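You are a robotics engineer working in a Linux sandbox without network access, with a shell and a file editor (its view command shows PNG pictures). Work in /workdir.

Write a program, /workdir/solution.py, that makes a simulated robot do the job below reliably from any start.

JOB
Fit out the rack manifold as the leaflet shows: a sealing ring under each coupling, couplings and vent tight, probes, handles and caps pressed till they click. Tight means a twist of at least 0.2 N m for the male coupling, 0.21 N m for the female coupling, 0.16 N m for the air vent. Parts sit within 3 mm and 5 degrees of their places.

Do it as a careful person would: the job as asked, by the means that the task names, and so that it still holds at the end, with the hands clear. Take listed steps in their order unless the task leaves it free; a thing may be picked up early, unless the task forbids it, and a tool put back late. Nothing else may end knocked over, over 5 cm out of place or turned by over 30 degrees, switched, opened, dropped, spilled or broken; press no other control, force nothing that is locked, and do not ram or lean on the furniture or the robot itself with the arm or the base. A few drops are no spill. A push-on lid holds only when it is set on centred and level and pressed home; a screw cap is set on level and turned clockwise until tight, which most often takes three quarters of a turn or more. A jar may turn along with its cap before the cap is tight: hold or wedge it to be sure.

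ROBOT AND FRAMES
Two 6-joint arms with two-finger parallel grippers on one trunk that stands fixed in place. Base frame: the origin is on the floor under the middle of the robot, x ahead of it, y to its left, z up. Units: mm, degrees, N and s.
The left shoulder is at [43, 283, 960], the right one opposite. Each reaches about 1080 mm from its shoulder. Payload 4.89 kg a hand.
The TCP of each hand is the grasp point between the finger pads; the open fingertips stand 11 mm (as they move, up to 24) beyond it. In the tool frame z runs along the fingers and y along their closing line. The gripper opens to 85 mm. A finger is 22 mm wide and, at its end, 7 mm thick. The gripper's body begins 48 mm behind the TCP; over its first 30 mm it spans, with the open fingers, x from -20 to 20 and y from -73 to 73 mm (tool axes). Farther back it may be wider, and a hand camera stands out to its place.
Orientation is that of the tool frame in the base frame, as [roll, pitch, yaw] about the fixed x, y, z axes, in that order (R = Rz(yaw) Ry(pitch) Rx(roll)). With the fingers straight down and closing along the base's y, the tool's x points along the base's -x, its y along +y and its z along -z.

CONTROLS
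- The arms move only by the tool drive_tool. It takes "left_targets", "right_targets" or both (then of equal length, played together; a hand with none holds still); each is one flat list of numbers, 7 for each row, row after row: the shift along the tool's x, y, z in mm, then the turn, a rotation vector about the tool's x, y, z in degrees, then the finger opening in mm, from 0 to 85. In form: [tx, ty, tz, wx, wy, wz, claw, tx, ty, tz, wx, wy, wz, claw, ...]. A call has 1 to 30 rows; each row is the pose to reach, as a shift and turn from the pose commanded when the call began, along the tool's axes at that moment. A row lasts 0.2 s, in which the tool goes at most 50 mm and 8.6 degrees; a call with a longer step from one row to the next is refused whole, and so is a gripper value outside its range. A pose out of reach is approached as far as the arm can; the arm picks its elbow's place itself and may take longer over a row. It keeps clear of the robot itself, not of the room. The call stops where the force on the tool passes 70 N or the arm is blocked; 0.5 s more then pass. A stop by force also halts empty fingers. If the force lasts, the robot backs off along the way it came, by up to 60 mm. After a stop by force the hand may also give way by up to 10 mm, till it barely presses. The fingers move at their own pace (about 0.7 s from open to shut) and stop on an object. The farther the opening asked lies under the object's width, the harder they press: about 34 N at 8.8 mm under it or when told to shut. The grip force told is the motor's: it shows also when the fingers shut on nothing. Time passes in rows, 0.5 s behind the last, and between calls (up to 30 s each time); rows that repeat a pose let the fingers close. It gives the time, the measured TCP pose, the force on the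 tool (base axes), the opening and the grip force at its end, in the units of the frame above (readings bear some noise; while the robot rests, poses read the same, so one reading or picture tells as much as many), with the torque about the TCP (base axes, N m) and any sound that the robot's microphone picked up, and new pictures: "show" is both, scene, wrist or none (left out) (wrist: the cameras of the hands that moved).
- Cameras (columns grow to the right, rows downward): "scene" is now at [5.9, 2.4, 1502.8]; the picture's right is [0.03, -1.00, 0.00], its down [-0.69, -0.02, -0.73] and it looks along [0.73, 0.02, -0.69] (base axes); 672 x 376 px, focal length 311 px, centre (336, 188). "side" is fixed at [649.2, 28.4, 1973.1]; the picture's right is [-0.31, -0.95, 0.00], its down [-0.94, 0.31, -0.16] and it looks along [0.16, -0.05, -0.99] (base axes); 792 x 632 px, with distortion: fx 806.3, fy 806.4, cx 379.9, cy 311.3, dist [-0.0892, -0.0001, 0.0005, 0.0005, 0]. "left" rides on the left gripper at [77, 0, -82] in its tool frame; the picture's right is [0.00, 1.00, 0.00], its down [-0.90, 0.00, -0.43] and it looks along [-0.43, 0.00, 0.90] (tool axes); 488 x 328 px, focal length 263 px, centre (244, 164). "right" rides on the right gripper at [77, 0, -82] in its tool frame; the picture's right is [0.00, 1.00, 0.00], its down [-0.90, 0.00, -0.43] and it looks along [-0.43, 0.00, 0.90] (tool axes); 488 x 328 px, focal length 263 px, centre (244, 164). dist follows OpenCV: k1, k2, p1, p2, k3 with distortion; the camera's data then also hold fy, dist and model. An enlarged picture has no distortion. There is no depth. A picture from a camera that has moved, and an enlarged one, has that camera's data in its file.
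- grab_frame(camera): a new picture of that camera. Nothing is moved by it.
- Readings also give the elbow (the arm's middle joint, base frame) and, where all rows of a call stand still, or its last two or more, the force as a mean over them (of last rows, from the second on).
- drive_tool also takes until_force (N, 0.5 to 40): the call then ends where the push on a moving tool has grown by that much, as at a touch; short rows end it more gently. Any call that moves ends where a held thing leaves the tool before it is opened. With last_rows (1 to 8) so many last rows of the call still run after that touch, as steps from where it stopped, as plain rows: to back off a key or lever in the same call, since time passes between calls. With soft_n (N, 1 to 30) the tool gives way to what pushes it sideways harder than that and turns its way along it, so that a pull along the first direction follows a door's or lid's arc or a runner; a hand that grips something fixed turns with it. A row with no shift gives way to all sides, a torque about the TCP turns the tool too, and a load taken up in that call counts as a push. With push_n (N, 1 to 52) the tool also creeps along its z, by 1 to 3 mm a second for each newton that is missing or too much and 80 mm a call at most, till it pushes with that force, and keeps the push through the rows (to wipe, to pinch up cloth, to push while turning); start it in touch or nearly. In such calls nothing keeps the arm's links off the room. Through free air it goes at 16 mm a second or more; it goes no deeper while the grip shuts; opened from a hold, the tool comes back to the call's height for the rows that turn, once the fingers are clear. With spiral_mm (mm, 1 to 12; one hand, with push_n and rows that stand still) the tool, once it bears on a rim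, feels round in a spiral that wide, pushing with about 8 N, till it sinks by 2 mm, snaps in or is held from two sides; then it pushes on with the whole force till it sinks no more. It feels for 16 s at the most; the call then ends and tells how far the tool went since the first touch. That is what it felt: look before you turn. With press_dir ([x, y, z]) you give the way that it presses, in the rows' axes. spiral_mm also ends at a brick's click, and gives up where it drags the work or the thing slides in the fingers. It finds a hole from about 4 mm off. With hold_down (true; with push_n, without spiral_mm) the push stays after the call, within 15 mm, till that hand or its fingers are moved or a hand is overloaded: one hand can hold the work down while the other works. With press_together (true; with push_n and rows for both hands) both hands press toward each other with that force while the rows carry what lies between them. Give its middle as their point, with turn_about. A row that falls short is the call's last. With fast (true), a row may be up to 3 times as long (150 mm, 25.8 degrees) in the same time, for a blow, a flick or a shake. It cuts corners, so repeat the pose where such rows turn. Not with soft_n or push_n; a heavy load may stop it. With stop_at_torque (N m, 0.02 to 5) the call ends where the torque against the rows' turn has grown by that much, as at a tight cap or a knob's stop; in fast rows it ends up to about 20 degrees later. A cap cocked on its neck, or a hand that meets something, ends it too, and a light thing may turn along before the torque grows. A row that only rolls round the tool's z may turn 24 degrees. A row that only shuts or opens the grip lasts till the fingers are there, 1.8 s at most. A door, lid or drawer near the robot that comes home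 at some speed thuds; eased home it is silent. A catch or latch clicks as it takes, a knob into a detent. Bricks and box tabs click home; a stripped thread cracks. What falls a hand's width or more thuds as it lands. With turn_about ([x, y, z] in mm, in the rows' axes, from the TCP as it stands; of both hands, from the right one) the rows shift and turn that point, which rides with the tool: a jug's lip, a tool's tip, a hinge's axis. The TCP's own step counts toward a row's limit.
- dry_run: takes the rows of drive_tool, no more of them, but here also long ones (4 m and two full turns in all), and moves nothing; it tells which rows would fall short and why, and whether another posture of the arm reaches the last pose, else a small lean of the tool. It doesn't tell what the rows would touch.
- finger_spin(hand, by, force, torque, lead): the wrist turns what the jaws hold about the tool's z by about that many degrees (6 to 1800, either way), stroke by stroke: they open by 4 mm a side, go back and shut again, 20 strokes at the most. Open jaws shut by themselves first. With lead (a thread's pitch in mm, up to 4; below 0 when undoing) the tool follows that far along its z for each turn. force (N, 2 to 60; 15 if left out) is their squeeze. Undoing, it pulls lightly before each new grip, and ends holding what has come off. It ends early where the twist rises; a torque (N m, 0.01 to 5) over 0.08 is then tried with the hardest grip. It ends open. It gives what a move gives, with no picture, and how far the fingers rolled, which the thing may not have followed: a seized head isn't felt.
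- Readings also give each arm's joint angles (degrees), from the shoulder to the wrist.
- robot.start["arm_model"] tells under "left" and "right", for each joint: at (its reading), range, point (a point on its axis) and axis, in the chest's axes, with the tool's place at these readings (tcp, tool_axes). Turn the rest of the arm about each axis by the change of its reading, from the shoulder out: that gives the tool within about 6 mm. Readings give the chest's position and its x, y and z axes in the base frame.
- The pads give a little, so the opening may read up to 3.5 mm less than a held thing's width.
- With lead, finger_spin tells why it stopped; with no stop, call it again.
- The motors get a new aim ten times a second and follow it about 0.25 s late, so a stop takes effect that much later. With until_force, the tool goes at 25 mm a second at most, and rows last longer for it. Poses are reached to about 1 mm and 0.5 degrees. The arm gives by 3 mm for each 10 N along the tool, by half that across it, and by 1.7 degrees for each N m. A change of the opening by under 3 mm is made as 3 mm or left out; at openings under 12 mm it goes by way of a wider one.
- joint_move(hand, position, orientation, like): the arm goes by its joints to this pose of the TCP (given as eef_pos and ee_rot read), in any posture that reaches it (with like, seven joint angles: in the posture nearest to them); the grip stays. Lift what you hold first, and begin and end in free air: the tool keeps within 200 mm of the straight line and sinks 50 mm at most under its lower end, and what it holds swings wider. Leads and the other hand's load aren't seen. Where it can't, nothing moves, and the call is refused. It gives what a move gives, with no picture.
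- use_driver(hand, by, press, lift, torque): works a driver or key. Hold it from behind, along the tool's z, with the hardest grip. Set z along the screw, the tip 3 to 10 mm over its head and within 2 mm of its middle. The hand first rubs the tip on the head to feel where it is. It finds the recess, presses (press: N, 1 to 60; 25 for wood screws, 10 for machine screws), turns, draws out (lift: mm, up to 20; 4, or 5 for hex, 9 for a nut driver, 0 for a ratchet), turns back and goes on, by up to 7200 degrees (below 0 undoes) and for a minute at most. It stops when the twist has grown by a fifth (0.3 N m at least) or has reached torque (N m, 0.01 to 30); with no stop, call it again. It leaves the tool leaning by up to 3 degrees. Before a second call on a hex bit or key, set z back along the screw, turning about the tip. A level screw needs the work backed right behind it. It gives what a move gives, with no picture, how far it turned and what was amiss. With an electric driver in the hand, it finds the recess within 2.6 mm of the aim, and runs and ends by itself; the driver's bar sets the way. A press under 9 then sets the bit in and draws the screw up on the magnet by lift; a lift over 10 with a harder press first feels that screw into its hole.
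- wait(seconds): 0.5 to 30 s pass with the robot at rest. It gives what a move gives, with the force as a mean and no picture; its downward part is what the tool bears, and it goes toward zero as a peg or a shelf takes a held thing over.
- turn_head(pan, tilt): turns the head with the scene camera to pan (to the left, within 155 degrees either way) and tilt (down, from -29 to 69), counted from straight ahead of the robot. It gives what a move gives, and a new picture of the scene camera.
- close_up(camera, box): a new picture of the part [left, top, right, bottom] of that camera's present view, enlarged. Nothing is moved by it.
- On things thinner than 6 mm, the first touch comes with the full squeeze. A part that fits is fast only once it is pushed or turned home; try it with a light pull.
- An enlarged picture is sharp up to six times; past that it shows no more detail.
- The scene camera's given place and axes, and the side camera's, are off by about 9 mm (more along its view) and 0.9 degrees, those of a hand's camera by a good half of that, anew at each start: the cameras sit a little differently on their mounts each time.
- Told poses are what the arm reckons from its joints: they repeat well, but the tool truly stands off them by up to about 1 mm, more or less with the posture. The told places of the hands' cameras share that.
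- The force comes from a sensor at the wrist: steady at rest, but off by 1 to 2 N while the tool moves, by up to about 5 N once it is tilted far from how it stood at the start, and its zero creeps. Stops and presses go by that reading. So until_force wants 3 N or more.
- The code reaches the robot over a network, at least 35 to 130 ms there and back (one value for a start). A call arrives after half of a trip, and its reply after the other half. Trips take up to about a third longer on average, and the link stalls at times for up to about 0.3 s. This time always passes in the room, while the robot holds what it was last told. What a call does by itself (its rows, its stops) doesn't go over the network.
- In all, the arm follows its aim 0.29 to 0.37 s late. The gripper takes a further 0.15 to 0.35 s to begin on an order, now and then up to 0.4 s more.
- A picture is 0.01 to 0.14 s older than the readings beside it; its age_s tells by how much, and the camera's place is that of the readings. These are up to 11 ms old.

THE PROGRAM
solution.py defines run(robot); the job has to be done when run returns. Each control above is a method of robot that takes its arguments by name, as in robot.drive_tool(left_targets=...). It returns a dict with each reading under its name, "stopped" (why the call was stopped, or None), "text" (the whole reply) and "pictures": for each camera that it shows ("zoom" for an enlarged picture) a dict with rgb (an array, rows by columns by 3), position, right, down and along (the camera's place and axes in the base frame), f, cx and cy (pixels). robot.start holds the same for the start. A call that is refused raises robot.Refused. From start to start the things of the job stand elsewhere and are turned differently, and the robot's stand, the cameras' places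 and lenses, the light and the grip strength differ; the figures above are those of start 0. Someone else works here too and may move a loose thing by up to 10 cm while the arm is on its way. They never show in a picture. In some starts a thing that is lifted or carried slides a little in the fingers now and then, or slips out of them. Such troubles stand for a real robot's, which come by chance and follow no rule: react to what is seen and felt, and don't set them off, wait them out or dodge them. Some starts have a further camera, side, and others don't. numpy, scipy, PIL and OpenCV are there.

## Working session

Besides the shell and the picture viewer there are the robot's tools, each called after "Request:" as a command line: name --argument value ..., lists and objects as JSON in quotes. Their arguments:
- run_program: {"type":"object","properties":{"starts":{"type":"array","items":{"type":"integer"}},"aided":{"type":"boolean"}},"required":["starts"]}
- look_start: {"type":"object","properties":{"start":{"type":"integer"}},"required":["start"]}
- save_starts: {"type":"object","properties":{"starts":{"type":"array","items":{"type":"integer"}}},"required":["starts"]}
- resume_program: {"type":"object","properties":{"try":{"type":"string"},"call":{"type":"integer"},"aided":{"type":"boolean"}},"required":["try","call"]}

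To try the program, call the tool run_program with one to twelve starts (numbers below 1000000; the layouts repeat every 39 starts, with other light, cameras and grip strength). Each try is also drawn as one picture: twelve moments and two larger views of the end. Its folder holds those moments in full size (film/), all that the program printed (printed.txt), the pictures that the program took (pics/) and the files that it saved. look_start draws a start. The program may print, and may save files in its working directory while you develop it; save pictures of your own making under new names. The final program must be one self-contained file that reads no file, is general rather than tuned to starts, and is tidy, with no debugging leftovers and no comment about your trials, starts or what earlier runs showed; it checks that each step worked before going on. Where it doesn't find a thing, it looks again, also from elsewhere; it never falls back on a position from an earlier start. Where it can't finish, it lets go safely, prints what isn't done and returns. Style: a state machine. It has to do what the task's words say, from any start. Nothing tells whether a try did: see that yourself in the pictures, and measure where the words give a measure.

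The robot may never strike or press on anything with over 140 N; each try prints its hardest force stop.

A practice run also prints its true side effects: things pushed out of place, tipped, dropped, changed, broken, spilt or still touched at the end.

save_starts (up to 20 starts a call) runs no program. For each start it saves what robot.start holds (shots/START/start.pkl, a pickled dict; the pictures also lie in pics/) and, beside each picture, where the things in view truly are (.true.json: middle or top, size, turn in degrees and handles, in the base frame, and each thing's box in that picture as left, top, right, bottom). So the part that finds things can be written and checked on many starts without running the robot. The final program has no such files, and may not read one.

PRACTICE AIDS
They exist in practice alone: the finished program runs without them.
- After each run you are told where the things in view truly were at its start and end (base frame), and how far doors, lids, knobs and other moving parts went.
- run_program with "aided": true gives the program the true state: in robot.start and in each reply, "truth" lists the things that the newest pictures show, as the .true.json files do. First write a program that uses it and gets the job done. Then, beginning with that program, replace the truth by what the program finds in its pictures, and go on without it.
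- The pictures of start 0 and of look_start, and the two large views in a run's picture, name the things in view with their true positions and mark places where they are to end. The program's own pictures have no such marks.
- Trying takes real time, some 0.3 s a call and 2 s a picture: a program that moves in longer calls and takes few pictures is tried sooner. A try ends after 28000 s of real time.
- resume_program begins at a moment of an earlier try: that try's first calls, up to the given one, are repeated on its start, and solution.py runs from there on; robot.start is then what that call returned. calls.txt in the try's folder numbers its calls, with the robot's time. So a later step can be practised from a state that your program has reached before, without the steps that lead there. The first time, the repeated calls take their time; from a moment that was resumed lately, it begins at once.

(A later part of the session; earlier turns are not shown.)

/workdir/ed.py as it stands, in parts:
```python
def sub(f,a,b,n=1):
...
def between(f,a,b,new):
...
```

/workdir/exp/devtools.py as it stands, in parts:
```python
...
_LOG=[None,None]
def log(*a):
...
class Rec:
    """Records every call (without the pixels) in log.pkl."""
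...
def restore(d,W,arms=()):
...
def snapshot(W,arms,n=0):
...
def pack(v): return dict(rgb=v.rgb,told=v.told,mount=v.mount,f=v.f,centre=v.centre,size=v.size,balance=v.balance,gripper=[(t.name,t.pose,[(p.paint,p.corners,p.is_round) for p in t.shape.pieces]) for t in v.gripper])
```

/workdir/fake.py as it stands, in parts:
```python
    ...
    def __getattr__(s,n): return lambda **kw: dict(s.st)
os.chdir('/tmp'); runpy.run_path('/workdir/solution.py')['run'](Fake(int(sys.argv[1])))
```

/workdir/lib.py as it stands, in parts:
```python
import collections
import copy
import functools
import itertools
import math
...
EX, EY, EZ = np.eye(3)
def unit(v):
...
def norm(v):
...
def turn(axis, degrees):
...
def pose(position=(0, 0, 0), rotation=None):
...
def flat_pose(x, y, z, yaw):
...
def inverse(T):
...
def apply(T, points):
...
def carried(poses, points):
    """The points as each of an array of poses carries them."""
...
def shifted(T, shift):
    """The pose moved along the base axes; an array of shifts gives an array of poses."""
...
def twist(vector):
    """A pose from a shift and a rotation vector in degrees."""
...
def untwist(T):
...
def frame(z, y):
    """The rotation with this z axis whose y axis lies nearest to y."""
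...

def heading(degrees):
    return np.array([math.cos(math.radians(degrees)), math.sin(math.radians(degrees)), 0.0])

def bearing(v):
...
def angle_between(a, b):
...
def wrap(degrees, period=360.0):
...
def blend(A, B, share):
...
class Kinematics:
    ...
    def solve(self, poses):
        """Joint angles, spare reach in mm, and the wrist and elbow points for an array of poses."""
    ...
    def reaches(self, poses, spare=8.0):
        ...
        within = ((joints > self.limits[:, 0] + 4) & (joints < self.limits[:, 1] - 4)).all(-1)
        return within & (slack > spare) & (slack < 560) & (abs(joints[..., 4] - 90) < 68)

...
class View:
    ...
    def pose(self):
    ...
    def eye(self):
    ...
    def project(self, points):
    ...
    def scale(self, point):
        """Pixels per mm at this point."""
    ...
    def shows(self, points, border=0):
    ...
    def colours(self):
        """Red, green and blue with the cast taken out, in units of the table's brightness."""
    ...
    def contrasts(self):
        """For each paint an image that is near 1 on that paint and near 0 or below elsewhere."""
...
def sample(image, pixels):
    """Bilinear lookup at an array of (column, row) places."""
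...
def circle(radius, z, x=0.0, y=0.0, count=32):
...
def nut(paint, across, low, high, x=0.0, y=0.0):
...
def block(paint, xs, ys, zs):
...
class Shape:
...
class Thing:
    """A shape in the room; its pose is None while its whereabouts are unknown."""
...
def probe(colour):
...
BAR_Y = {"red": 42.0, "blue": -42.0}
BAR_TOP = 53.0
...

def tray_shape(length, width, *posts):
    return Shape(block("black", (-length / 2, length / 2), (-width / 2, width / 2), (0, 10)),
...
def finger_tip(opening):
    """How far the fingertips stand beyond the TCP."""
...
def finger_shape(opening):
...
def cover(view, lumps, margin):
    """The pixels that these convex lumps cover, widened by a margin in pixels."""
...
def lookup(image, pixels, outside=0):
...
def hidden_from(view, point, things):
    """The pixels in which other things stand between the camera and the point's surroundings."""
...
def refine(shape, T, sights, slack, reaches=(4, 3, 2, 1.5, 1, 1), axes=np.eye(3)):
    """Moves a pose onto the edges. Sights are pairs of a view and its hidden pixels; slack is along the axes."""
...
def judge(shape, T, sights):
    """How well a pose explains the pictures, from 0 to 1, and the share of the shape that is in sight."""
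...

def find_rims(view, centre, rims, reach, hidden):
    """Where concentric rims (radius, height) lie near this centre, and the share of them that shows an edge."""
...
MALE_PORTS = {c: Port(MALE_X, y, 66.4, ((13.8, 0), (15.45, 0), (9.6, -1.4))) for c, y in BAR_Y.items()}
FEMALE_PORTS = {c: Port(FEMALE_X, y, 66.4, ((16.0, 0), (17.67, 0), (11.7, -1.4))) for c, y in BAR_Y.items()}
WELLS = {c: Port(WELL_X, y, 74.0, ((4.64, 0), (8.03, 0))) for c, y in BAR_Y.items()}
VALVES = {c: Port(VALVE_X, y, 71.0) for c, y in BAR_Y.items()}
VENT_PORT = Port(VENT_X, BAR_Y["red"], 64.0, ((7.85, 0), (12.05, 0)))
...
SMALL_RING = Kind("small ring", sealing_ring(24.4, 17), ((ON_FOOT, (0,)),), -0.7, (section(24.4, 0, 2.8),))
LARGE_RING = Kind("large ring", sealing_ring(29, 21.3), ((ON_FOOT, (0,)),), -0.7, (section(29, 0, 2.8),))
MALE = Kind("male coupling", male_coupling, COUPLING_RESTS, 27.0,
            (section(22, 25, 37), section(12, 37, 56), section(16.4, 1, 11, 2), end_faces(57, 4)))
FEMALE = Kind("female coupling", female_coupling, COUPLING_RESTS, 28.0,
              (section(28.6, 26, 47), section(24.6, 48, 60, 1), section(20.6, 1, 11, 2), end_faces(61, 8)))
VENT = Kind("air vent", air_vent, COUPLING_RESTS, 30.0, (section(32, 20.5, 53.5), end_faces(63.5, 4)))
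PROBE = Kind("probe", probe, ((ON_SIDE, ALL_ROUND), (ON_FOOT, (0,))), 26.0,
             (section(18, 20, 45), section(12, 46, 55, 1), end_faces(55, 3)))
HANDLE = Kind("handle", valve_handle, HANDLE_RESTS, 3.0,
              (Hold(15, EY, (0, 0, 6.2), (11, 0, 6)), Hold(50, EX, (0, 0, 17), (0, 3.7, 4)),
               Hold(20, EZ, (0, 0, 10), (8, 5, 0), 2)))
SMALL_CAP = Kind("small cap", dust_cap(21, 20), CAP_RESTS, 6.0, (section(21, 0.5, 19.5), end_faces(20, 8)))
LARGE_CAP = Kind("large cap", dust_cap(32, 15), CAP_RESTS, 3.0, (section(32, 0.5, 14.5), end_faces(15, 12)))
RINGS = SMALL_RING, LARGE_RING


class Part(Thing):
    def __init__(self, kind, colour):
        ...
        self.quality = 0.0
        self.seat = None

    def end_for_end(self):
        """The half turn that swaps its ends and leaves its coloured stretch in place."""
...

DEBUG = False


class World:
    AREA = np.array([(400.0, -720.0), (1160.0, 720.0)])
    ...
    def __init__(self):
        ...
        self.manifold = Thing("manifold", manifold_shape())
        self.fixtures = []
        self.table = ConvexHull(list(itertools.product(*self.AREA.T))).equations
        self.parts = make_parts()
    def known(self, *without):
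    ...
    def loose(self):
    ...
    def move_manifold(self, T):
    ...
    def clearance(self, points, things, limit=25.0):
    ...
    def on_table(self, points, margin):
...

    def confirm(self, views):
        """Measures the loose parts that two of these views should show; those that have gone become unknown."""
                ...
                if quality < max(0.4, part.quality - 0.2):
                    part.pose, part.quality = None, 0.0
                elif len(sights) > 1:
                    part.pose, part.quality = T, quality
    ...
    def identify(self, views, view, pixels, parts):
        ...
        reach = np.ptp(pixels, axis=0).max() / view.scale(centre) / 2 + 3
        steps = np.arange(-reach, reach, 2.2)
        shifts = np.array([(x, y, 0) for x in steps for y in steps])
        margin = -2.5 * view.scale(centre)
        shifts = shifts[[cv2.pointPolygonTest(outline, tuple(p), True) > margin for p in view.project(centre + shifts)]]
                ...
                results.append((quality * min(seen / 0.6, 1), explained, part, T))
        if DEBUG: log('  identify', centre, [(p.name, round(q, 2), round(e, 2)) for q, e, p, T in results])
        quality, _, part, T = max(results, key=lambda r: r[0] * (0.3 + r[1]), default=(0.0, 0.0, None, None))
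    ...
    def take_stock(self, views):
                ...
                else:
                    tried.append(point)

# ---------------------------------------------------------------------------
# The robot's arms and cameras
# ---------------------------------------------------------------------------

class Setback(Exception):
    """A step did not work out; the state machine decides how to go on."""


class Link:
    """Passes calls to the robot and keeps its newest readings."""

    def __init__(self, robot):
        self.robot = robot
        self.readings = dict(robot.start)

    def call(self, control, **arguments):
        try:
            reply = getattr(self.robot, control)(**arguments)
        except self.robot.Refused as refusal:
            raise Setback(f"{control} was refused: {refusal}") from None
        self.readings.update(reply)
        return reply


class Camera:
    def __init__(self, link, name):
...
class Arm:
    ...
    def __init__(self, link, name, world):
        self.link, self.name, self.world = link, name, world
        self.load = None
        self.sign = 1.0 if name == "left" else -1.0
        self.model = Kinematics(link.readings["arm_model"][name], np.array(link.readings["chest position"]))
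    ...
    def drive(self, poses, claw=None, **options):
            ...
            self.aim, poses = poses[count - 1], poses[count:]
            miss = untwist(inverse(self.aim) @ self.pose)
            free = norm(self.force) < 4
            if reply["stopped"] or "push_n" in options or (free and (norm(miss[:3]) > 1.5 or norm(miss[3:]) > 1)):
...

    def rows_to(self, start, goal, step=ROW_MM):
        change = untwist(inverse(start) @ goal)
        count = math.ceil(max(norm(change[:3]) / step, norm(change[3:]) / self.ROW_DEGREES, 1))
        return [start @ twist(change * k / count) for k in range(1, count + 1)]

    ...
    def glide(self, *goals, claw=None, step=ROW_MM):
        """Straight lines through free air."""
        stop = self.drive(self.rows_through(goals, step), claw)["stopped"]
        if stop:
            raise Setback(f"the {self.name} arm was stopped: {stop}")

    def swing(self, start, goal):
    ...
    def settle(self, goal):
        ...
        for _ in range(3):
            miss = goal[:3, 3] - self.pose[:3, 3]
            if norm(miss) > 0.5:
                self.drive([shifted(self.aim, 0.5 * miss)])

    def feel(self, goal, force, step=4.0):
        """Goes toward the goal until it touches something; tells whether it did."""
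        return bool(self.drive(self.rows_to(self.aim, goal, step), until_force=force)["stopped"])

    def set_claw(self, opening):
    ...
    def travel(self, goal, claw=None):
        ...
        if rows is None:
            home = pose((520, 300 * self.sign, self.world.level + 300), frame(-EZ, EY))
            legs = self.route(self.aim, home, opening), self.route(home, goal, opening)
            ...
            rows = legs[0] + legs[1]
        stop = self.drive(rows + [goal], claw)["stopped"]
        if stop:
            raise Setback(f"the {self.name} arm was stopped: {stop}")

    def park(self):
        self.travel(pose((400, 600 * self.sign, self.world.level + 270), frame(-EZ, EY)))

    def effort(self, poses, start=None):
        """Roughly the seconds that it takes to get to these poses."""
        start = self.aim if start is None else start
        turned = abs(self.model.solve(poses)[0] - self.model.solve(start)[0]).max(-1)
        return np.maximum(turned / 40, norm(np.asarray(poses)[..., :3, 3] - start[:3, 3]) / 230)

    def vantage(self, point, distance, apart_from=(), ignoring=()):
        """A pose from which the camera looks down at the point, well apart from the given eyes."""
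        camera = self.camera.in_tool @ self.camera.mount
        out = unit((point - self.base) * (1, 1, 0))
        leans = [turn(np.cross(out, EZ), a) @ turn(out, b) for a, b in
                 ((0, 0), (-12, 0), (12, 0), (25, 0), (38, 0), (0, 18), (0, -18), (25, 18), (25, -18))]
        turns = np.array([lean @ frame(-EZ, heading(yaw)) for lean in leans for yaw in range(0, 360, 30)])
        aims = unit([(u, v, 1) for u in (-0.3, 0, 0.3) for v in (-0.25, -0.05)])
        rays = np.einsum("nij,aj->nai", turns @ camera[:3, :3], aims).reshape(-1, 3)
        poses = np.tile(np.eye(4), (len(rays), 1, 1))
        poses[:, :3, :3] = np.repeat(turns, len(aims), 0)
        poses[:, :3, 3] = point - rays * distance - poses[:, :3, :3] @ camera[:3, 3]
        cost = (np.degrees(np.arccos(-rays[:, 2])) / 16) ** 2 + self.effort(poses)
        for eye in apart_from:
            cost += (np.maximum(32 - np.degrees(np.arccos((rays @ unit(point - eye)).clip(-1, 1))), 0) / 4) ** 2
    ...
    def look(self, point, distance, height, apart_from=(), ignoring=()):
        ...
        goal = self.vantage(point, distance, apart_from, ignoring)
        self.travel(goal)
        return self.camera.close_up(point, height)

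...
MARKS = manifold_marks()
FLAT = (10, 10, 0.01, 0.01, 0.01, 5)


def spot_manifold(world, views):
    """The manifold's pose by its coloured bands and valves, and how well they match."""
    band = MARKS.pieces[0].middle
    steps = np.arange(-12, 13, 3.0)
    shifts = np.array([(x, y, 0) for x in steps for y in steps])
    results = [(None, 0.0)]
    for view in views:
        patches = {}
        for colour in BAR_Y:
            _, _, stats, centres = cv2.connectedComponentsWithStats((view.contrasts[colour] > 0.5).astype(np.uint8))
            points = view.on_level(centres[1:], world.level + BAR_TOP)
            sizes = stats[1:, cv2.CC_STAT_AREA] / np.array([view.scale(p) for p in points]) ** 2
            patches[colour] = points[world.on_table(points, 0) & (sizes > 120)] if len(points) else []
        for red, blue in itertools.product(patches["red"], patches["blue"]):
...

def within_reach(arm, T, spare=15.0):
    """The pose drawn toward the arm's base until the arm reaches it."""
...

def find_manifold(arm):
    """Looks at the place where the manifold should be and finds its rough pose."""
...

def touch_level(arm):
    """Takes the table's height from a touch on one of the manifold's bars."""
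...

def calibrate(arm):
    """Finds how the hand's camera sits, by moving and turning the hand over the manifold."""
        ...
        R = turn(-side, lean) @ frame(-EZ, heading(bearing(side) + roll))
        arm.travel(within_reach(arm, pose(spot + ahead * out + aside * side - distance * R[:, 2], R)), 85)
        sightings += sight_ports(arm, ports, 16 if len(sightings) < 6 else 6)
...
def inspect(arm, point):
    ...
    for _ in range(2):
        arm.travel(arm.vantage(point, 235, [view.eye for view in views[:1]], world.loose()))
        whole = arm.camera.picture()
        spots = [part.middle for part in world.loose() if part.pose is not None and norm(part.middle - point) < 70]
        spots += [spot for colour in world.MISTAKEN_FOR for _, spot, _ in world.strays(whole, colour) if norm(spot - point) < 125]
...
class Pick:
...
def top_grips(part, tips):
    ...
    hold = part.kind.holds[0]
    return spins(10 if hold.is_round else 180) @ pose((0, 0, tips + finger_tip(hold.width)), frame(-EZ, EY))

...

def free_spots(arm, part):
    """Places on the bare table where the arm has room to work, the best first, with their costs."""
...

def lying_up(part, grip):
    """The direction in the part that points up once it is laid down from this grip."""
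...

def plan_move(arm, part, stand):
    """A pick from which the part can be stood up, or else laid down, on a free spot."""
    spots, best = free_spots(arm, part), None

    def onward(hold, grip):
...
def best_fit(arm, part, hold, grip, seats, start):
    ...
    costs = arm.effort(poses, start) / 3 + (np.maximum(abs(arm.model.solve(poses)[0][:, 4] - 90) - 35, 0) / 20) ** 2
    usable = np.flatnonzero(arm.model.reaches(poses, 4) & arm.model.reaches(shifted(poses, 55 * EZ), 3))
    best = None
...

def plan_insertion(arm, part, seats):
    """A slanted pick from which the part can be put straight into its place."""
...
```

```bash
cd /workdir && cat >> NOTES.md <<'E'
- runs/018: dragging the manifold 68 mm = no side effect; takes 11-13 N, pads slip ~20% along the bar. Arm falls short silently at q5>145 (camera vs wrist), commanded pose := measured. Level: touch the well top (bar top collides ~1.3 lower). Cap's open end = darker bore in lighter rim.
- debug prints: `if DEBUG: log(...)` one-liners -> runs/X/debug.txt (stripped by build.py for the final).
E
python3 - <<'E'
from ed import *
sub('a_geometry.py','import copy\n','import copy\nimport enum\n')
sub('a_geometry.py','''def heading(degrees):''','''def fingers_down(point, closing=EY):
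    return pose(point, frame(-EZ, closing))


def heading(degrees):''')
sub('b_kinematics.py','(abs(joints[..., 4] - 90) < 68)','(abs(joints[..., 4] - 82) < 57)')

# ---- fitting
sub('e_fitting.py','''def find_rims(''','''FLAT = (10, 10, 0.01, 0.01, 0.01, 5)


def level_shifts(reach, step):
    steps = np.arange(-reach, reach + 0.01, step)
    return np.array([(x, y, 0) for x in steps for y in steps])


def find_upright(shape, T, sights, reach, yaws=(0,)):
    """The pose on the same level near this one that fits best, and how good it is."""
    start = search(shape, [T @ flat_pose(0, 0, 0, yaw) for yaw in yaws], level_shifts(reach, 1.0), sights, 1)[0][1]
    T = refine(shape, start, sights, FLAT, (2, 1.5, 1, 1))
    return T, judge(shape, T, sights)[0]


def find_rims(''')
sub('j_survey.py','FLAT = (10, 10, 0.01, 0.01, 0.01, 5)\n','')
sub('j_survey.py','''    steps = np.arange(-12, 13, 3.0)
    shifts = np.array([(x, y, 0) for x in steps for y in steps])
''','''    shifts = level_shifts(12, 3.0)
''')
sub('g_world.py','''        steps = np.arange(-reach, reach, 2.2)
        shifts = np.array([(x, y, 0) for x in steps for y in steps])
''','''        shifts = level_shifts(reach, 2.2)
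''')
sub('d_shapes.py','''def tray_shape(''','''VALVE = Shape(nut("brass", 21, BAR_TOP, 59), block("brass", (-4.5, 4.5), (-2.5, 2.5), (59, 71)))


def tray_shape(''')

# ---- parts and jobs
sub('f_parts.py','RINGS = SMALL_RING, LARGE_RING\n','RINGS, CAPS = (SMALL_RING, LARGE_RING), (SMALL_CAP, LARGE_CAP)\nBORES = {SMALL_CAP: 6.5, LARGE_CAP: 12.5}\n')
sub('f_parts.py','''        self.seat = None

''','''        self.seat = self.last_seen = None

    def lose(self, place):
        self.pose, self.seat, self.quality, self.last_seen = None, None, 0.0, place

''')
open('src/f_parts.py','a').write('''

@dataclass(eq=False)
class Job:
    """One part to be fitted. Home and mouth are the heights of its foot when it is fitted and where it enters."""
    kind: Kind
    colour: str
    port: Port
    home: float
    mouth: float
    needs: object = None
    torque: float = 0.0
    pitch: float = 0.0
    part: Part = None
    done: bool = False
    setbacks: int = 0
    moves: int = 0
    searches: int = 0

    @property
    def seat(self):
        return pose((self.port.x, self.port.y, self.home))

    def __str__(self):
        return f"{self.colour} {self.kind.name} on the {'return' if self.port.y > 0 else 'supply'} bar"


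def make_jobs():
    """The steps in the leaflet's order; threads get one and a half times the twist that counts as tight."""
    small = {c: Job(SMALL_RING, "green", MALE_PORTS[c], 65.0, 66.4) for c in BAR_Y}
    large = {c: Job(LARGE_RING, "orange", FEMALE_PORTS[c], 65.0, 66.4) for c in BAR_Y}
    male = {c: Job(MALE, c, MALE_PORTS[c], 56.5, 65.0, small[c], 1.5 * 0.2, 1.4) for c in BAR_Y}
    female = {c: Job(FEMALE, c, FEMALE_PORTS[c], 56.5, 65.0, large[c], 1.5 * 0.21, 1.8) for c in BAR_Y}
    return [*small.values(), *large.values(), *male.values(), *female.values(),
            Job(VENT, "brass", VENT_PORT, 54.0, 64.0, None, 1.5 * 0.16, 1.4),
            *(Job(PROBE, "white", WELLS[c], 54.2, 74.0) for c in BAR_Y),
            *(Job(HANDLE, c, VALVES[c], 59.2, 71.0) for c in BAR_Y),
            *(Job(SMALL_CAP, c, MALE_PORTS[c], 98.1, 113.5, male[c]) for c in BAR_Y),
            *(Job(LARGE_CAP, c, FEMALE_PORTS[c], 106.0, 117.5, female[c]) for c in BAR_Y)]
''')

# ---- world
sub('g_world.py','''        self.fixtures = []
''','''        self.fixtures, self.reserved = [], []
''')
sub('g_world.py','''                    part.pose, part.quality = None, 0.0
''','''                    if DEBUG: log('  gone', part.name, part.middle, 'q %.2f was %.2f' % (quality, part.quality))
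                    part.lose(part.middle)
''')
sub('g_world.py','''    def confirm(self, views):''','''    def rested(self, part):
        """The pose near the part's own in which it rests flat on what is under it, or None."""
        up = part.pose[2, :3]
        ups = [EZ, -EZ] + ([EY, -EY] if part.kind is HANDLE else [] if part.kind in (MALE, FEMALE) else [unit(up * (1, 1, 0))])
        level = part.pose[:3, :3] @ max(ups, key=lambda way: way @ up)
        lean = angle_between(level, EZ)
        T = pose(part.middle, turn(np.cross(level, EZ), lean) @ part.pose[:3, :3]) @ pose(-part.shape.middle)
        points = apply(T, part.shape.corners)
        sole = points[points[:, 2] < points[:, 2].min() + 0.3]
        sole = (sole + sole.mean(0)) / 2
        drop = self.clearance(sole, [self.manifold] + self.fixtures, 6.0).min()
        return shifted(T, -drop * EZ) if lean < 14 and abs(drop) < 4 else None

    def tidy(self, part, views):
        """Lays a measured pose flat where the pictures allow that, and turns a cap the way its bore shows."""
        sights, T = self.sights(views, part.middle, part), self.rested(part)
        if T is not None:
            T = refine(part.shape, T, sights, FLAT, (2, 1.5, 1))
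            alone = self.gaps(apply(T, part.shape.skin(4.0)), self.known(part)).min() > 2.5
            quality = judge(part.shape, T, sights)[0]
            if DEBUG: log('  rest', part.name, apply(T, part.shape.middle) - part.middle, 'lean %.1f' % angle_between(T[2, :3], part.pose[2, :3]), 'q %.2f -> %.2f' % (part.quality, quality), alone)
            if alone or quality > part.quality - 0.07:
                part.pose, part.quality = T, quality
        if part.kind in CAPS and sights and is_reversed(part, sights):
            part.pose = part.pose @ part.end_for_end()

    def displaced(self, view):
        """The fixed things in whose place this view shows bare table."""
        hand = cover(view, [apply(t.pose, piece.corners) for t in view.gripper for piece in t.shape.pieces], 4)
        bare = (view.contrasts["table"] > 0.5) & (view.colours[..., 1] > 0.55) & ~hand
        for thing in [self.manifold] + [fixture for fixture in self.fixtures if fixture.name != "leaflet"]:
            tops = [piece for piece in thing.shape.pieces if piece.half[0] > 50 and piece.half[1] > 15]
            points = np.vstack([piece.middle + (piece.half - (8, 8, 0)) * (level_shifts(1, 0.2) + EZ) for piece in tops])
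            share = lookup(bare, view.project(apply(thing.pose, points))).mean()
            if DEBUG and share > 0.01: log('  bare', thing.name, '%.2f' % share)
            if share > 0.1:
                yield thing

    def confirm(self, views):''')
sub('g_world.py','''                    tried.append(point)
''','''                    tried.append(point)
        for part in settled:
            self.tidy(part, views)


def is_reversed(cap, sights):
    """Whether the end of the cap that shows best is open where it should be closed, or the other way round."""
    ends = [(side * cap.pose[:3, 2] @ unit(view.eye - cap.middle), side, view, hidden)
            for view, hidden in sights for side in (-1, 1)]
    facing, side, view, hidden = max(ends, key=lambda end: end[0])
    height, bore = cap.shape.high[2] * (side > 0), BORES[cap.kind]
    shades = []
    for radii in (bore * np.array([0.45, 0.65, 0.85]), [(bore + cap.shape.high[0]) / 2]):
        pixels = view.project(apply(cap.pose, np.vstack([circle(radius, height) for radius in radii])))
        shades.append(sample(view.colours.max(2), pixels)[~lookup(hidden, pixels, True)])
    if facing < 0.3 or min(map(len, shades)) < 20:
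        return False
    ratio = np.percentile(shades[0], 15) / np.percentile(shades[1], 40)
    if DEBUG: log('  cap end', cap.name, 'side', side, 'facing %.2f ratio %.2f' % (facing, ratio))
    return (ratio < 0.8) == (side > 0)
''')

# ---- arm
sub('h_arm.py','''class Link:''','''class Upset(Setback):
    """A setback which shows that the table is not as it was surveyed."""


class Link:''')
sub('h_arm.py','''        self.readings = dict(robot.start)
''','''        self.readings = dict(robot.start)
        self.sounds = []
''')
sub('h_arm.py','''        self.readings.update(reply)
''','''        self.readings.update(reply)
        if reply.get("heard"):
            self.sounds.append(str(reply["heard"]))
            if DEBUG: log('  heard', reply["heard"])
''')
between('h_arm.py','            miss = untwist(inverse(self.aim) @ self.pose)\n','    def rows_to(','''            miss, give = untwist(inverse(self.aim) @ self.pose), 0.35 * max(norm(self.force) - 4, 0)
            if reply["stopped"] or "push_n" in options:
                self.aim = self.pose
                return reply
            if norm(miss[:3]) > 1.5 + give or norm(miss[3:]) > 1 + give:
                self.aim = self.pose
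                if norm(miss[:3]) > 5 + give or norm(miss[3:]) > 4 + give:
                    return dict(reply, stopped="it fell short of its goal")
            if not poses:
                return reply
            poses = self.rows_to(self.aim, poses[0]) + poses[1:]

    def play(self, rows, claw=None):
        """Rows through free air."""
        stop = self.drive(rows, claw)["stopped"]
        if stop:
            raise (Upset if "force" in stop or "blocked" in stop else Setback)(f"the {self.name} arm was stopped: {stop}")

''')
sub('h_arm.py','count = math.ceil(max(norm(change[:3]) / step, norm(change[3:]) / self.ROW_DEGREES, 1))\n        return','count = math.ceil(max(norm(change[:3]) / step, norm(change[3:]) / self.ROW_DEGREES, 1) - 0.01)\n        return')
sub('h_arm.py','''        """Straight lines through free air."""
        stop = self.drive(self.rows_through(goals, step), claw)["stopped"]
        if stop:
            raise Setback(f"the {self.name} arm was stopped: {stop}")
''','''        self.play(self.rows_through(goals, step), claw)
''')
sub('h_arm.py','''        stop = self.drive(rows + [goal], claw)["stopped"]
        if stop:
            raise Setback(f"the {self.name} arm was stopped: {stop}")
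''','''        self.play(rows + [goal], claw)
''')
sub('h_arm.py','''            miss = goal[:3, 3] - self.pose[:3, 3]
            if norm(miss) > 0.5:
                self.drive([shifted(self.aim, 0.5 * miss)])
''','''            miss = untwist(inverse(self.pose) @ goal)
            if norm(miss[:3]) > 0.5 or norm(miss[3:]) > 0.5:
                self.play([self.aim @ twist(0.5 * miss)])
''')
sub('h_arm.py','''        return bool(self.drive(self.rows_to(self.aim, goal, step), until_force=force)["stopped"])
''','''        start = self.aim
        stop = self.drive(self.rows_to(start, goal, step), until_force=force)["stopped"]
        if stop and "force" not in stop:
            raise Setback(f"the {self.name} arm was stopped: {stop}")
        if stop and "row's line" in stop:
            way = goal[:3, 3] - start[:3, 3]
            self.aim = blend(start, goal, (self.pose[:3, 3] - start[:3, 3]) @ way / (way @ way))
        return bool(stop)

    def rise(self, height, step=25.0, claw=None):
        """Goes straight up, or up and inward where the arm's reach ends."""
        self.glide(self.within_reach(shifted(self.aim, height * EZ), 3), claw=claw, step=step)

    def within_reach(self, T, spare=15.0):
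        """The pose drawn toward the arm's base until the arm reaches it."""
        poses = shifted(T, np.outer(np.arange(0, 300, 3.0), unit((self.base - T[:3, 3]) * (1, 1, 0))))
        return poses[self.model.reaches(poses, spare).argmax()]
''')
sub('h_arm.py','home = pose((520, 300 * self.sign, self.world.level + 300), frame(-EZ, EY))','home = fingers_down((520, 300 * self.sign, self.world.level + 300))')
sub('h_arm.py','''        self.travel(pose((400, 600 * self.sign, self.world.level + 270), frame(-EZ, EY)))
''','''        goal = fingers_down((400, 600 * self.sign, self.world.level + 270))
        if norm(self.pose[:3, 3] - goal[:3, 3]) > 20:
            self.travel(goal, None if self.load else 85)
''')
sub('h_arm.py','''        self.travel(goal)
        return self.camera.close_up(point, height)''','''        self.travel(goal, None if self.load else 85)
        return self.camera.close_up(point, height)''')

# ---- survey
between('j_survey.py','def within_reach(','def find_manifold(','')
sub('j_survey.py','arm.travel(within_reach(arm, pose(','arm.travel(arm.within_reach(pose(')
between('j_survey.py','def touch_level(arm):','def calibrate(arm):','''def fingertips_on(arm, point):
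    """The handiest pose with the closed fingertips on this point, or None."""
    poses = shifted(spins(15) @ fingers_down(finger_tip(0) * EZ), point)
    usable = poses[arm.model.reaches(shifted(poses, 22 * EZ), 3)]
    for T in sorted(usable, key=arm.effort):
        if arm.room([T], 0, arm.world.known(), spacing=7.0, fingers=False) > 6:
            return T
    return None


def touch_down(arm, T, give):
    """Lowers the fingertips from over this pose; returns how much higher than it they touched."""
    arm.settle(shifted(T, give * EZ))
    if not arm.feel(shifted(T, -give * EZ), 4, 1.2):
        return -math.inf
    return arm.pose[2, 3] - T[2, 3]


def touch_level(arm):
    """Takes the table's height from a touch on the manifold."""
    world = arm.world
    for port in [*WELLS.values(), *VALVES.values()]:
        T = fingertips_on(arm, world.place(port))
        if T is not None:
            arm.travel(shifted(T, 22 * EZ), 0)
            error = touch_down(arm, T, 10)
            arm.rise(30)
            if math.isfinite(error):
                world.level += error
                world.move_manifold(shifted(world.manifold.pose, error * EZ))
                return


''')
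sub('j_survey.py','''        arm.travel(arm.vantage(point, 235, [view.eye for view in views[:1]], world.loose()))
        whole = arm.camera.picture()
''','''        arm.travel(arm.vantage(point, 235, [view.eye for view in views[:1]], world.loose()), 85)
        whole = arm.camera.picture()
        for thing in world.displaced(whole):
            raise Upset(f"the {thing.name} has been moved")
''')

# ---- grips
between('k_grips.py','def free_spots(arm, part):','def lying_up(','''def free_spots(arms, part):
    """Places on the bare table where these arms have room to work, the best first, with their costs."""
    world = arms[0].world
    spots = np.array([(x, y, world.level) for x in np.arange(420, 1000, 20.0) for y in np.arange(-500, 501, 20.0)])
    spots = spots[world.on_table(spots, 70)]
    room = world.gaps(spots + 8 * EZ, world.known(part) + world.reserved, 150.0)
    spans = np.array([norm((spots - arm.base)[:, :2]) for arm in arms])
    costs = ((150 - room) / 55) ** 2 + (((spans - 600) / 130) ** 2).max(0) + norm(spots - world.manifold.middle) / 400
    costs[(room < 45) | (spans.max(0) > 870)] = np.inf
    chosen = []
    for k in np.argsort(costs):
        if np.isfinite(costs[k]) and len(chosen) < 5 and all(norm(spots[k] - spot) > 70 for spot, _ in chosen):
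            chosen.append((spots[k], costs[k]))
    return chosen


''')
sub('k_grips.py','''def plan_move(arm, part, stand):
    """A pick from which the part can be stood up, or else laid down, on a free spot."""
    spots, best = free_spots(arm, part), None
''','''def plan_move(arm, part, stand, spots):
    """A pick from which the part can be stood up, or else laid down, on one of the spots."""
    best = None
''')
sub('k_grips.py','''    return spins(10 if hold.is_round else 180) @ pose((0, 0, tips + finger_tip(hold.width)), frame(-EZ, EY))''','''    return spins(10 if hold.is_round else 180) @ fingers_down((0, 0, tips + finger_tip(hold.width)))''')
sub('k_grips.py','arm.model.reaches(shifted(poses, 55 * EZ), 3))','arm.model.reaches(shifted(poses, 35 * EZ), 3))')
between('k_grips.py','def plan_insertion(',None,'''def seats_of(world, job, hold, grip):
    """The poses in which the part may end in its place; a ring is let go with the fingertips just over the lip."""
    seat = world.manifold.pose @ job.seat
    if job.kind in RINGS:
        seat = shifted(seat, (job.mouth - job.home + max(0.7 + finger_tip(hold.width) - grip[2, 3], 0.3)) * EZ)
    return seat @ spins(10 if hold.is_round else 180)


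def plan_fitting(arm, job, part):
    """A pick from which the part can go straight into its place: slanted for a probe, else along its axis."""
    hold, rise = part.kind.holds[0], part.pose[2, 2]

    def onward(hold, grip):
        fit = best_fit(arm, part, hold, grip, seats_of(arm.world, job, hold, grip), part.pose @ grip)
        return None if fit is None else fit[1] / 3

    if part.kind is PROBE and abs(rise) < 0.002:
        grips, costs = any_grips(part, hold)
        lean = np.degrees(np.arccos(-grips[:, 2, 2].clip(-1, 1)))
        lowest = carried(grips, finger_shape(round(hold.width)).corners)[..., 2].min(-1)
        costs = np.where((lean < 65) & (lowest > hold.middle[2] - hold.half[2] + 1), costs + (lean / 50) ** 2, np.inf)
    elif rise > (0.97 if part.kind in RINGS else 0.9999):
        levels = [top_grips(part, part.kind.tips + higher) for higher in (0, 1.2)]
        grips, costs = np.concatenate(levels), np.repeat((0.0, 3.0), len(levels[0]))
    else:
        return None
    return best_pick(arm, part, hold, grips, costs, onward)
''')
E
cat > src/l_handling.py <<'E'


# ---------------------------------------------------------------------------
# Taking parts and setting them down
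# ---------------------------------------------------------------------------

def look_before_taking(arm, part):
    """Makes sure that the part is still there; an upright one is measured once more."""
    view = arm.camera.close_up(part.middle, 2 * part.shape.radius + 35)
    sights = arm.world.sights([view], part.middle, part)
    if not sights or judge(part.shape, part.pose, sights)[1] < 0.3:
        return
    upright = part.pose[2, 2] > 0.9999
    T = refine(part.shape, part.pose, sights, FLAT) if upright else arm.world.settle(part, part.pose, sights)[0]
    quality, seen = judge(part.shape, T, sights)
    moved = norm(view.project(apply(T, part.shape.middle)) - view.project(part.middle)) / view.scale(part.middle)
    if DEBUG: log('  pre-grasp', part.name, 'q %.2f seen %.2f moved %.1f' % (quality, seen, moved), 'turn %.1f' % angle_between(T[:3, 2], part.pose[:3, 2]))
    if quality < 0.25 or moved > 3 or angle_between(T[:3, 2], part.pose[:3, 2]) > 10:
        raise Setback(f"the {part.name} is not where it was")
    if upright and seen > 0.7:
        part.pose = T


def still_holds(arm):
    return arm.load is not None and abs(arm.opening - arm.grip_width) < 4 and arm.reading("finger_force") > 6


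def measure_load(arm, part):
    """Looks at the held part and brings its pose in the hand up to date; returns how far its ends had shifted."""
    if not still_holds(arm):
        raise Setback(f"the {part.name} has slipped")
    before = arm.pose @ arm.load.pose
    view = arm.camera.close_up(apply(before, part.shape.middle), 2 * part.shape.radius + 20)
    view.gripper = view.gripper[:2]
    sights = [(view, hidden_from(view, apply(before, part.shape.middle), []))]
    closing = arm.pose[:3, 1]
    axes = frame(before[:3, 2], closing) if abs(before[:3, 2] @ closing) < 0.5 else arm.pose[:3, :3]
    shape = probe("steel") if part.kind is PROBE else part.shape
    T = refine(shape, before, sights, (2, 0.5, 2, 1, 6, 15), axes=axes)
    quality = judge(shape, T, sights)[0]
    ends = [(0, 0, 0), (0, 0, part.shape.high[2])]
    shift = norm(view.project(apply(T, ends)) - view.project(apply(before, ends))).max() / view.scale(T[:3, 3])
    if DEBUG: log('  in hand', part.name, 'q %.2f (%.2f)' % (quality, judge(shape, before, sights)[0]), 'open', arm.opening, 'shift %.1f' % shift, (apply(T, part.shape.middle) - apply(before, part.shape.middle)) @ arm.pose[:3, :3], 'axis', (T[:3, 2] - before[:3, 2]) @ arm.pose[:3, :3] * 57.3); keep('hand', view, part, before, T, arm)
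    if quality < 0.25 or shift < 2.0:
        return 0.0
    arm.load.pose = inverse(arm.pose) @ T
    return shift


def take(arm, part, pick):
    arm.travel(shifted(part.pose @ pick.grip, 60 * pick.way_out), pick.opening)
    look_before_taking(arm, part)
    T = part.pose @ pick.grip
    above = shifted(T, 60 * pick.way_out)
    arm.glide(shifted(T, 40 * pick.way_out))
    if arm.feel(T, 7, 5.0):
        if DEBUG: log('  met', arm.pose[:3, 3] - T[:3, 3], arm.force)
        arm.glide(above)
        raise Setback(f"the fingers met something on their way to the {part.name}")
    arm.settle(T)
    width = arm.set_claw(pick.hold.width - (2 if part.kind in RINGS else 9))
    if DEBUG: log('  grip', part.name, 'width', width, 'of', pick.hold.width, 'force', arm.reading('finger_force'), 'tilt %.0f' % angle_between(T[:3, 2], -EZ), 'cost %.1f' % pick.cost, 'patch on pad', apply(inverse(pick.grip), pick.hold.middle) - (0, 0, finger_tip(pick.hold.width)), 'F', arm.force)
    if not -3.5 < width - pick.hold.width < 2 or arm.reading("finger_force") < 6:
        arm.set_claw(pick.opening)
        arm.glide(above)
        raise Setback(f"the fingers did not close on the {part.name}")
    held = inverse(arm.pose) @ part.pose
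    held[1, 3] -= apply(held, pick.hold.middle)[1]
    arm.load, arm.grip_width = Thing(part.name, part.shape, held), width
    part.lose(part.middle)
    arm.glide(shifted(T, 10 * pick.way_out), step=5.0)
    arm.glide(above, step=25.0)
    measure_load(arm, part)


def let_go(arm, part, gap=7.0):
    """Opens the fingers and takes them straight up, clear of the part."""
    part.pose, arm.load = arm.pose @ arm.load.pose, None
    arm.set_claw(min(arm.opening + 2 * gap, 85))
    top = apply(part.pose, part.shape.corners)[:, 2].max()
    arm.rise(8, 8.0)
    arm.rise(max(top + 32 - arm.aim[2, 3], 10))


def set_down(arm, part, hold, stand, spots):
    """Stands the held part up on one of the spots, or lays it down there."""
    grip = inverse(arm.load.pose)
    ups = [EZ] * stand + [lying_up(part, grip), unit(-grip[:3, 2])]
    place = next(filter(None, (best_place(arm, part, hold, grip, up, spots, arm.aim) for up in ups)), None)
    if place is None:
        raise Setback(f"there is no place to set the {part.name} down")
    T = place[0]
    arm.travel(shifted(T, 35 * EZ))
    if measure_load(arm, part):
        T = arm.world_pose_keeping(T) if False else pose(T[:3, 3], (T @ inverse(grip) @ inverse(arm.load.pose))[:3, :3])
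        arm.glide(shifted(T, 35 * EZ))
    if arm.feel(shifted(T, 5 * EZ), 7, 5.0) and arm.pose[2, 3] - T[2, 3] > 12:
        arm.rise(30)
        raise Upset(f"something is in the way of the {part.name}")
    touched = arm.feel(shifted(T, -4 * EZ), 3.5, 1.0)
    if DEBUG: log('  set down', part.name, touched, 'dz %.1f' % (arm.pose[2, 3] - T[2, 3]), 'F', arm.force, 'tilt %.0f' % angle_between(T[:3, 2], -EZ), T[:3, 3])
    let_go(arm, part)
E
python3 - <<'E'
from ed import *
sub('l_handling.py','T = arm.world_pose_keeping(T) if False else pose(','T = pose(')
sub('h_arm.py','        self.load = None\n','        self.load, self.grip_width = None, 0.0\n')
E
cat > src/m_mounting.py <<'E'


# ---------------------------------------------------------------------------
# Working on the manifold
# ---------------------------------------------------------------------------

def spare_reach(arm, points):
    """How many mm farther the arm could reach with its fingers down at working height over these points."""
    tools = shifted(fingers_down((0, 0, arm.world.level + 165)), np.asarray(points) * (1, 1, 0))
    return arm.model.solve(tools)[1]


def plan_drag(arms, ports):
    """The shortest shift of the manifold that brings these ports within reach, and the parts in its way."""
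    world = arms[0].world
    manifold, shifts = world.manifold, level_shifts(180, 10.0)
    places = np.array([world.place(port) for port in ports]) + shifts[:, None]
    spare = np.max([spare_reach(arm, places) for arm in arms], 0).min(1)
    costs = norm(shifts) + 8 * np.maximum(28 - spare, 0)
    skin = apply(manifold.pose, manifold.shape.skin(14.0))
    things = [thing for thing in world.fixtures + world.loose() if thing.pose is not None]
    needed = [min(world.gaps(skin, [thing]).min() - 0.5, 5.0) for thing in things]
    best = (math.inf, None, [])
    for k in np.argsort(costs)[:250]:
        if costs[k] < best[0] and spare[k] > 12:
            swept = skin + np.linspace(0, 1, 12)[:, None, None] * shifts[k]
            met = [thing for thing, gap in zip(things, needed) if world.gaps(swept, [thing], 6.0).min() < gap]
            cost = costs[k] + sum(60 if isinstance(thing, Part) else 1000 for thing in met)
            if cost < best[0]:
                best = cost, shifts[k], [thing for thing in met if isinstance(thing, Part)]
    if best[1] is None:
        raise Setback("the manifold cannot be brought within reach")
    return best[1:]


def plan_bar_grip(arms, shift):
    """An arm and a pose in which it can take one of the bars and shift the manifold."""
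    world = arms[0].world
    M = world.manifold.pose
    poses = [fingers_down(apply(M, (x, y, 24 + finger_tip(36))), side * M[:3, 1])
             for x in (-148, -66, 6, 63, 113) for y in BAR_Y.values() for side in (1, -1)]
    options = [(abs(np.cross(T[:3, 3] - M[:3, 3], unit(shift))[2]) + 3 * arm.effort(T), k, arm, T)
               for k, (arm, T) in enumerate(itertools.product(arms, poses))]
    for *_, arm, T in sorted(options):
        way = np.array([T, shifted(T, 60 * EZ), shifted(T, shift), shifted(T, shift + 60 * EZ)])
        if (arm.model.reaches(way, 10).all() and arm.room(way[:2], 54, world.known(), spacing=6.0).min() > 3
                and arm.room(way[2:], 54, world.fixtures).min() > 3):
            return arm, T
    raise Setback("there is no place to take the manifold by")


def drag(arm, T, shift):
    arm.travel(shifted(T, 60 * EZ), 54)
    if arm.feel(T, 7, 5.0):
        raise Upset("the fingers met something on their way to the bar")
    arm.set_claw(26)
    start = arm.pose[:3, 3]
    arm.feel(shifted(arm.aim, shift), 35, 4.0)
    arm.world.move_manifold(shifted(arm.world.manifold.pose, (arm.pose[:3, 3] - start) * (1, 1, 0)))
    arm.set_claw(54)
    arm.rise(65)


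def sight_place(arm, job, eyes):
    """Looks at the job's place; returns the view and how far off the place lies, or None if it doesn't show."""
    world, port = arm.world, job.port
    centre = world.place(port)
    if job.kind in CAPS or job.kind is HANDLE:
        carrier = job.needs.part if job.kind in CAPS else Thing("valve", VALVE, world.manifold.pose @ pose((port.x, port.y, 0)))
        view = arm.look(carrier.middle, 200, 70, eyes, [carrier])
        sights = [(view, hidden_from(view, carrier.middle, world.known(carrier, world.manifold)))]
        T, quality = find_upright(carrier.shape, carrier.pose, sights, 8, (0, 20, 40) if job.kind in CAPS else (0,))
        at = centre + T[:3, 3] - carrier.pose[:3, 3]
    else:
        view = arm.look(centre, 190, 2 * port.rims[1][0] + 24, eyes, [job.part])
        others = world.known(world.manifold, job.part, job.needs and job.needs.part)
        at, quality = find_rims(view, centre, port.rims, 7, hidden_from(view, centre, others))
    if DEBUG: log('  place', job, at - centre, 'q %.2f' % quality)
    return view, (at - centre) * (1, 1, 0) if quality > 0.3 else None


def locate_place(arm, job):
    """Corrects the manifold's position by a look at the job's place; a large correction needs a second look."""
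    world, eyes, offsets = arm.world, [], [np.zeros(3)]
    for _ in range(3):
        view, offset = sight_place(arm, job, eyes)
        eyes.append(view.eye)
        if offset is not None:
            if norm(offset) < 2.5 or any(norm(offset - other) < 1.5 for other in offsets):
                world.move_manifold(shifted(world.manifold.pose, offset))
                return view
            offsets.append(offset)
    raise Upset(f"the place for the {job} is not where it was")


def ring_offset(world, job, view):
    """How far the ring of this job lies off the middle of its port; infinite if it isn't there."""
    seat = world.manifold.pose @ job.seat
    sights = [(view, hidden_from(view, seat[:3, 3], world.known(world.manifold, job.part)))]
    T, quality = find_upright(job.part.shape, seat, sights, 4)
    if DEBUG: log('  ring', (T - seat)[:3, 3], 'q %.2f' % quality)
    return norm((T - seat)[:2, 3]) if quality > 0.3 else math.inf


def insert(arm, job, part):
    """Lowers the held part into its place, feeling for the opening if it meets the rim."""
    hold, grip = part.kind.holds[0], inverse(arm.load.pose)
    fit = best_fit(arm, part, hold, grip, seats_of(arm.world, job, hold, grip), arm.aim)
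    if fit is None:
        raise Setback(f"there is no room to fit the {job}")
    T, depth = fit[0], job.mouth - job.home
    arm.travel(shifted(T, (depth + 16) * EZ))
    if measure_load(arm, part):
        raise Setback(f"the {part.name} has slid in the fingers")
    if job.kind in RINGS:
        arm.settle(shifted(T, 3 * EZ))
        arm.glide(shifted(arm.aim, (T[2, 3] - arm.pose[2, 3]) * EZ))
        return
    arm.settle(shifted(T, (depth + 6) * EZ))
    arm.feel(shifted(arm.aim, -(depth + 8) * EZ), 4, 1.0)
    for reach in (4, 6, None):
        left = arm.pose[2, 3] - T[2, 3]
        if DEBUG: log('  lowered', job, 'left %.1f of %.1f' % (left, depth), (arm.pose - T)[:2, 3], 'F', arm.force)
        if left < 0.68 * depth:
            return
        if reach:
            r = arm.drive([arm.aim] * 2, push_n=10, spiral_mm=reach, press_dir=(-arm.aim[2, :3]).tolist())
            if DEBUG: log('  spiral', r['stopped'])
    arm.rise(depth + 15)
    raise Setback(f"the {job} does not go in")


def screw_home(arm, job):
    """Turns the part between the fingers until the twist says that it is tight."""
    for _ in range(3):
        z = arm.pose[2, 3]
        reply = arm.act("finger_spin", by=1800, force=25, torque=job.torque, lead=job.pitch)
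        if DEBUG: log('  spin', reply['stopped'], reply.get('fingers rolled'), reply.get('strokes'), 'dz %.1f' % (arm.pose[2, 3] - z), 'open', arm.opening)
        if reply["stopped"]:
            break
    arm.set_claw(job.kind.holds[0].width + 14)
    arm.rise(40)
    if "torque" not in (reply["stopped"] or ""):
        raise Setback(f"the {job} does not get tight")


def top_of(world, job):
    height = 20.0 if job.kind is HANDLE else job.part.shape.high[2]
    return apply(world.manifold.pose @ job.seat, height * EZ)


def touch_top(arm, job):
    """Sets the closed fingertips on the part; returns their pose for a part that is home, and how much higher it is."""
    T = fingertips_on(arm, top_of(arm.world, job))
    if T is None:
        raise Setback(f"the fingertips do not reach the {job}")
    arm.travel(shifted(T, 22 * EZ), 0)
    proud = touch_down(arm, T, 14)
    if DEBUG: log('  top', job, 'proud %.1f' % proud)
    return T, proud


def press_home(arm, job):
    """Presses on the part, harder and harder, until it clicks; returns how far it still stands proud."""
    T, proud = touch_top(arm, job)
    for force in (15, 25, 35, 45, 52) if math.isfinite(proud) else ():
        if "snap" in arm.link.sounds:
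            break
        arm.drive([arm.aim] * 6, push_n=force)
        if DEBUG: log('  press', force, '%.1f' % (arm.pose[2, 3] - T[2, 3]), arm.force)
    arm.rise(6, 6.0)
    proud = touch_down(arm, T, max(arm.pose[2, 3] - T[2, 3], 4))
    if DEBUG: log('  pressed', job, 'proud %.1f' % proud)
    arm.rise(30)
    return proud


def examine(arm, job):
    """Looks at a fitted part from two sides; returns its pose in the frame of its seat, or None if it is gone."""
    world, part, views = arm.world, job.part, []
    for _ in range(2):
        views.append(arm.look(part.middle, 210, 2 * part.shape.radius + 30, [view.eye for view in views], [part]))
    sights = [(view, hidden_from(view, part.middle, world.known(part))) for view in views]
    start = find_upright(part.shape, part.pose, sights, 5, (0, 20, 40) if job.torque else (0,))[0]
    T = refine(part.shape, start, sights, (4, 4, 4, 8, 8, 10))
    quality = judge(part.shape, T, sights)[0]
    off = inverse(world.manifold.pose @ job.seat) @ T
    if DEBUG: log('  examine', job, 'q %.2f' % quality, apply(off, part.shape.middle) - part.shape.middle, 'lean %.1f yaw %.1f' % (angle_between(off[:3, 2], EZ), wrap(bearing(off[:3, 0]), 180)))
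    return off if quality > 0.3 else None
E
cat > src/n_machine.py <<'E'


# ---------------------------------------------------------------------------
# The state machine
# ---------------------------------------------------------------------------

State = enum.Enum("State", "SPOT_MANIFOLD CALIBRATE SURVEY TAKE_STOCK CHOOSE_JOB BRING_NEARER LOCATE SEARCH PLAN "
                           "MOVE_PART FIT SCREW PRESS CHECK RECOVER REVIEW FINISH END")


class Assembly:
    """Each state has a method of its name, which does the state's work and returns the next state."""

    JOB_SETBACKS, JOB_MOVES, ALL_SETBACKS = 8, 10, 45

    def __init__(self, robot):
        self.link, self.world, self.jobs = Link(robot), World(), make_jobs()
        self.arms = [Arm(self.link, name, self.world) for name in ("left", "right")]
        self.head = Camera(self.link, "scene")
        self.arm, self.job, self.part, self.pick, self.stand = self.arms[0], None, None, None, False
        self.uncalibrated, self.surveyed = list(self.arms), False
        self.views, self.visited = [], []
        self.setbacks = self.reviews = 0

    def run(self):
        state = State.SPOT_MANIFOLD
        while state is not State.END:
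            if DEBUG: trace(self, state)
            try:
                state = getattr(self, state.name.lower())()
            except Setback as setback:
                state = self.set_back(state, setback)

    def set_back(self, state, setback):
        print(f"Setback: {setback}.")
        if DEBUG: log('SETBACK', state.name, self.job, '|', setback)
        self.setbacks += 1
        if self.job:
            self.job.setbacks += 1
        if isinstance(setback, Upset) or (self.job and self.job.setbacks % 3 == 0):
            self.surveyed = False
        return State.RECOVER if self.setbacks < self.ALL_SETBACKS else State.FINISH

    def use(self, arm):
        """Makes this the working arm, with the other one out of its way."""
        for other in self.arms:
            if other is not arm:
                self.arm = other
                other.park()
        self.arm = arm
        return arm

    def nearest_arms(self, point):
        """The arms, the one that is better placed for this point first."""
        return sorted(self.arms, key=lambda arm: norm((point - arm.base)[:2]) - 40 * (arm is self.arm))

    def fitters(self, job):
        place = self.world.place(job.port)
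        return [arm for arm in self.nearest_arms(place) if spare_reach(arm, place) > 8]

    def spots(self):
        """Free spots from which the present job's part can go on to its place."""
        fitters = self.fitters(self.job) if self.job else []
        return free_spots([self.arm] + (fitters[:1] if self.arm not in fitters else []), self.part)

    def spot_manifold(self):
        for arm in self.arms:
            arm.park()
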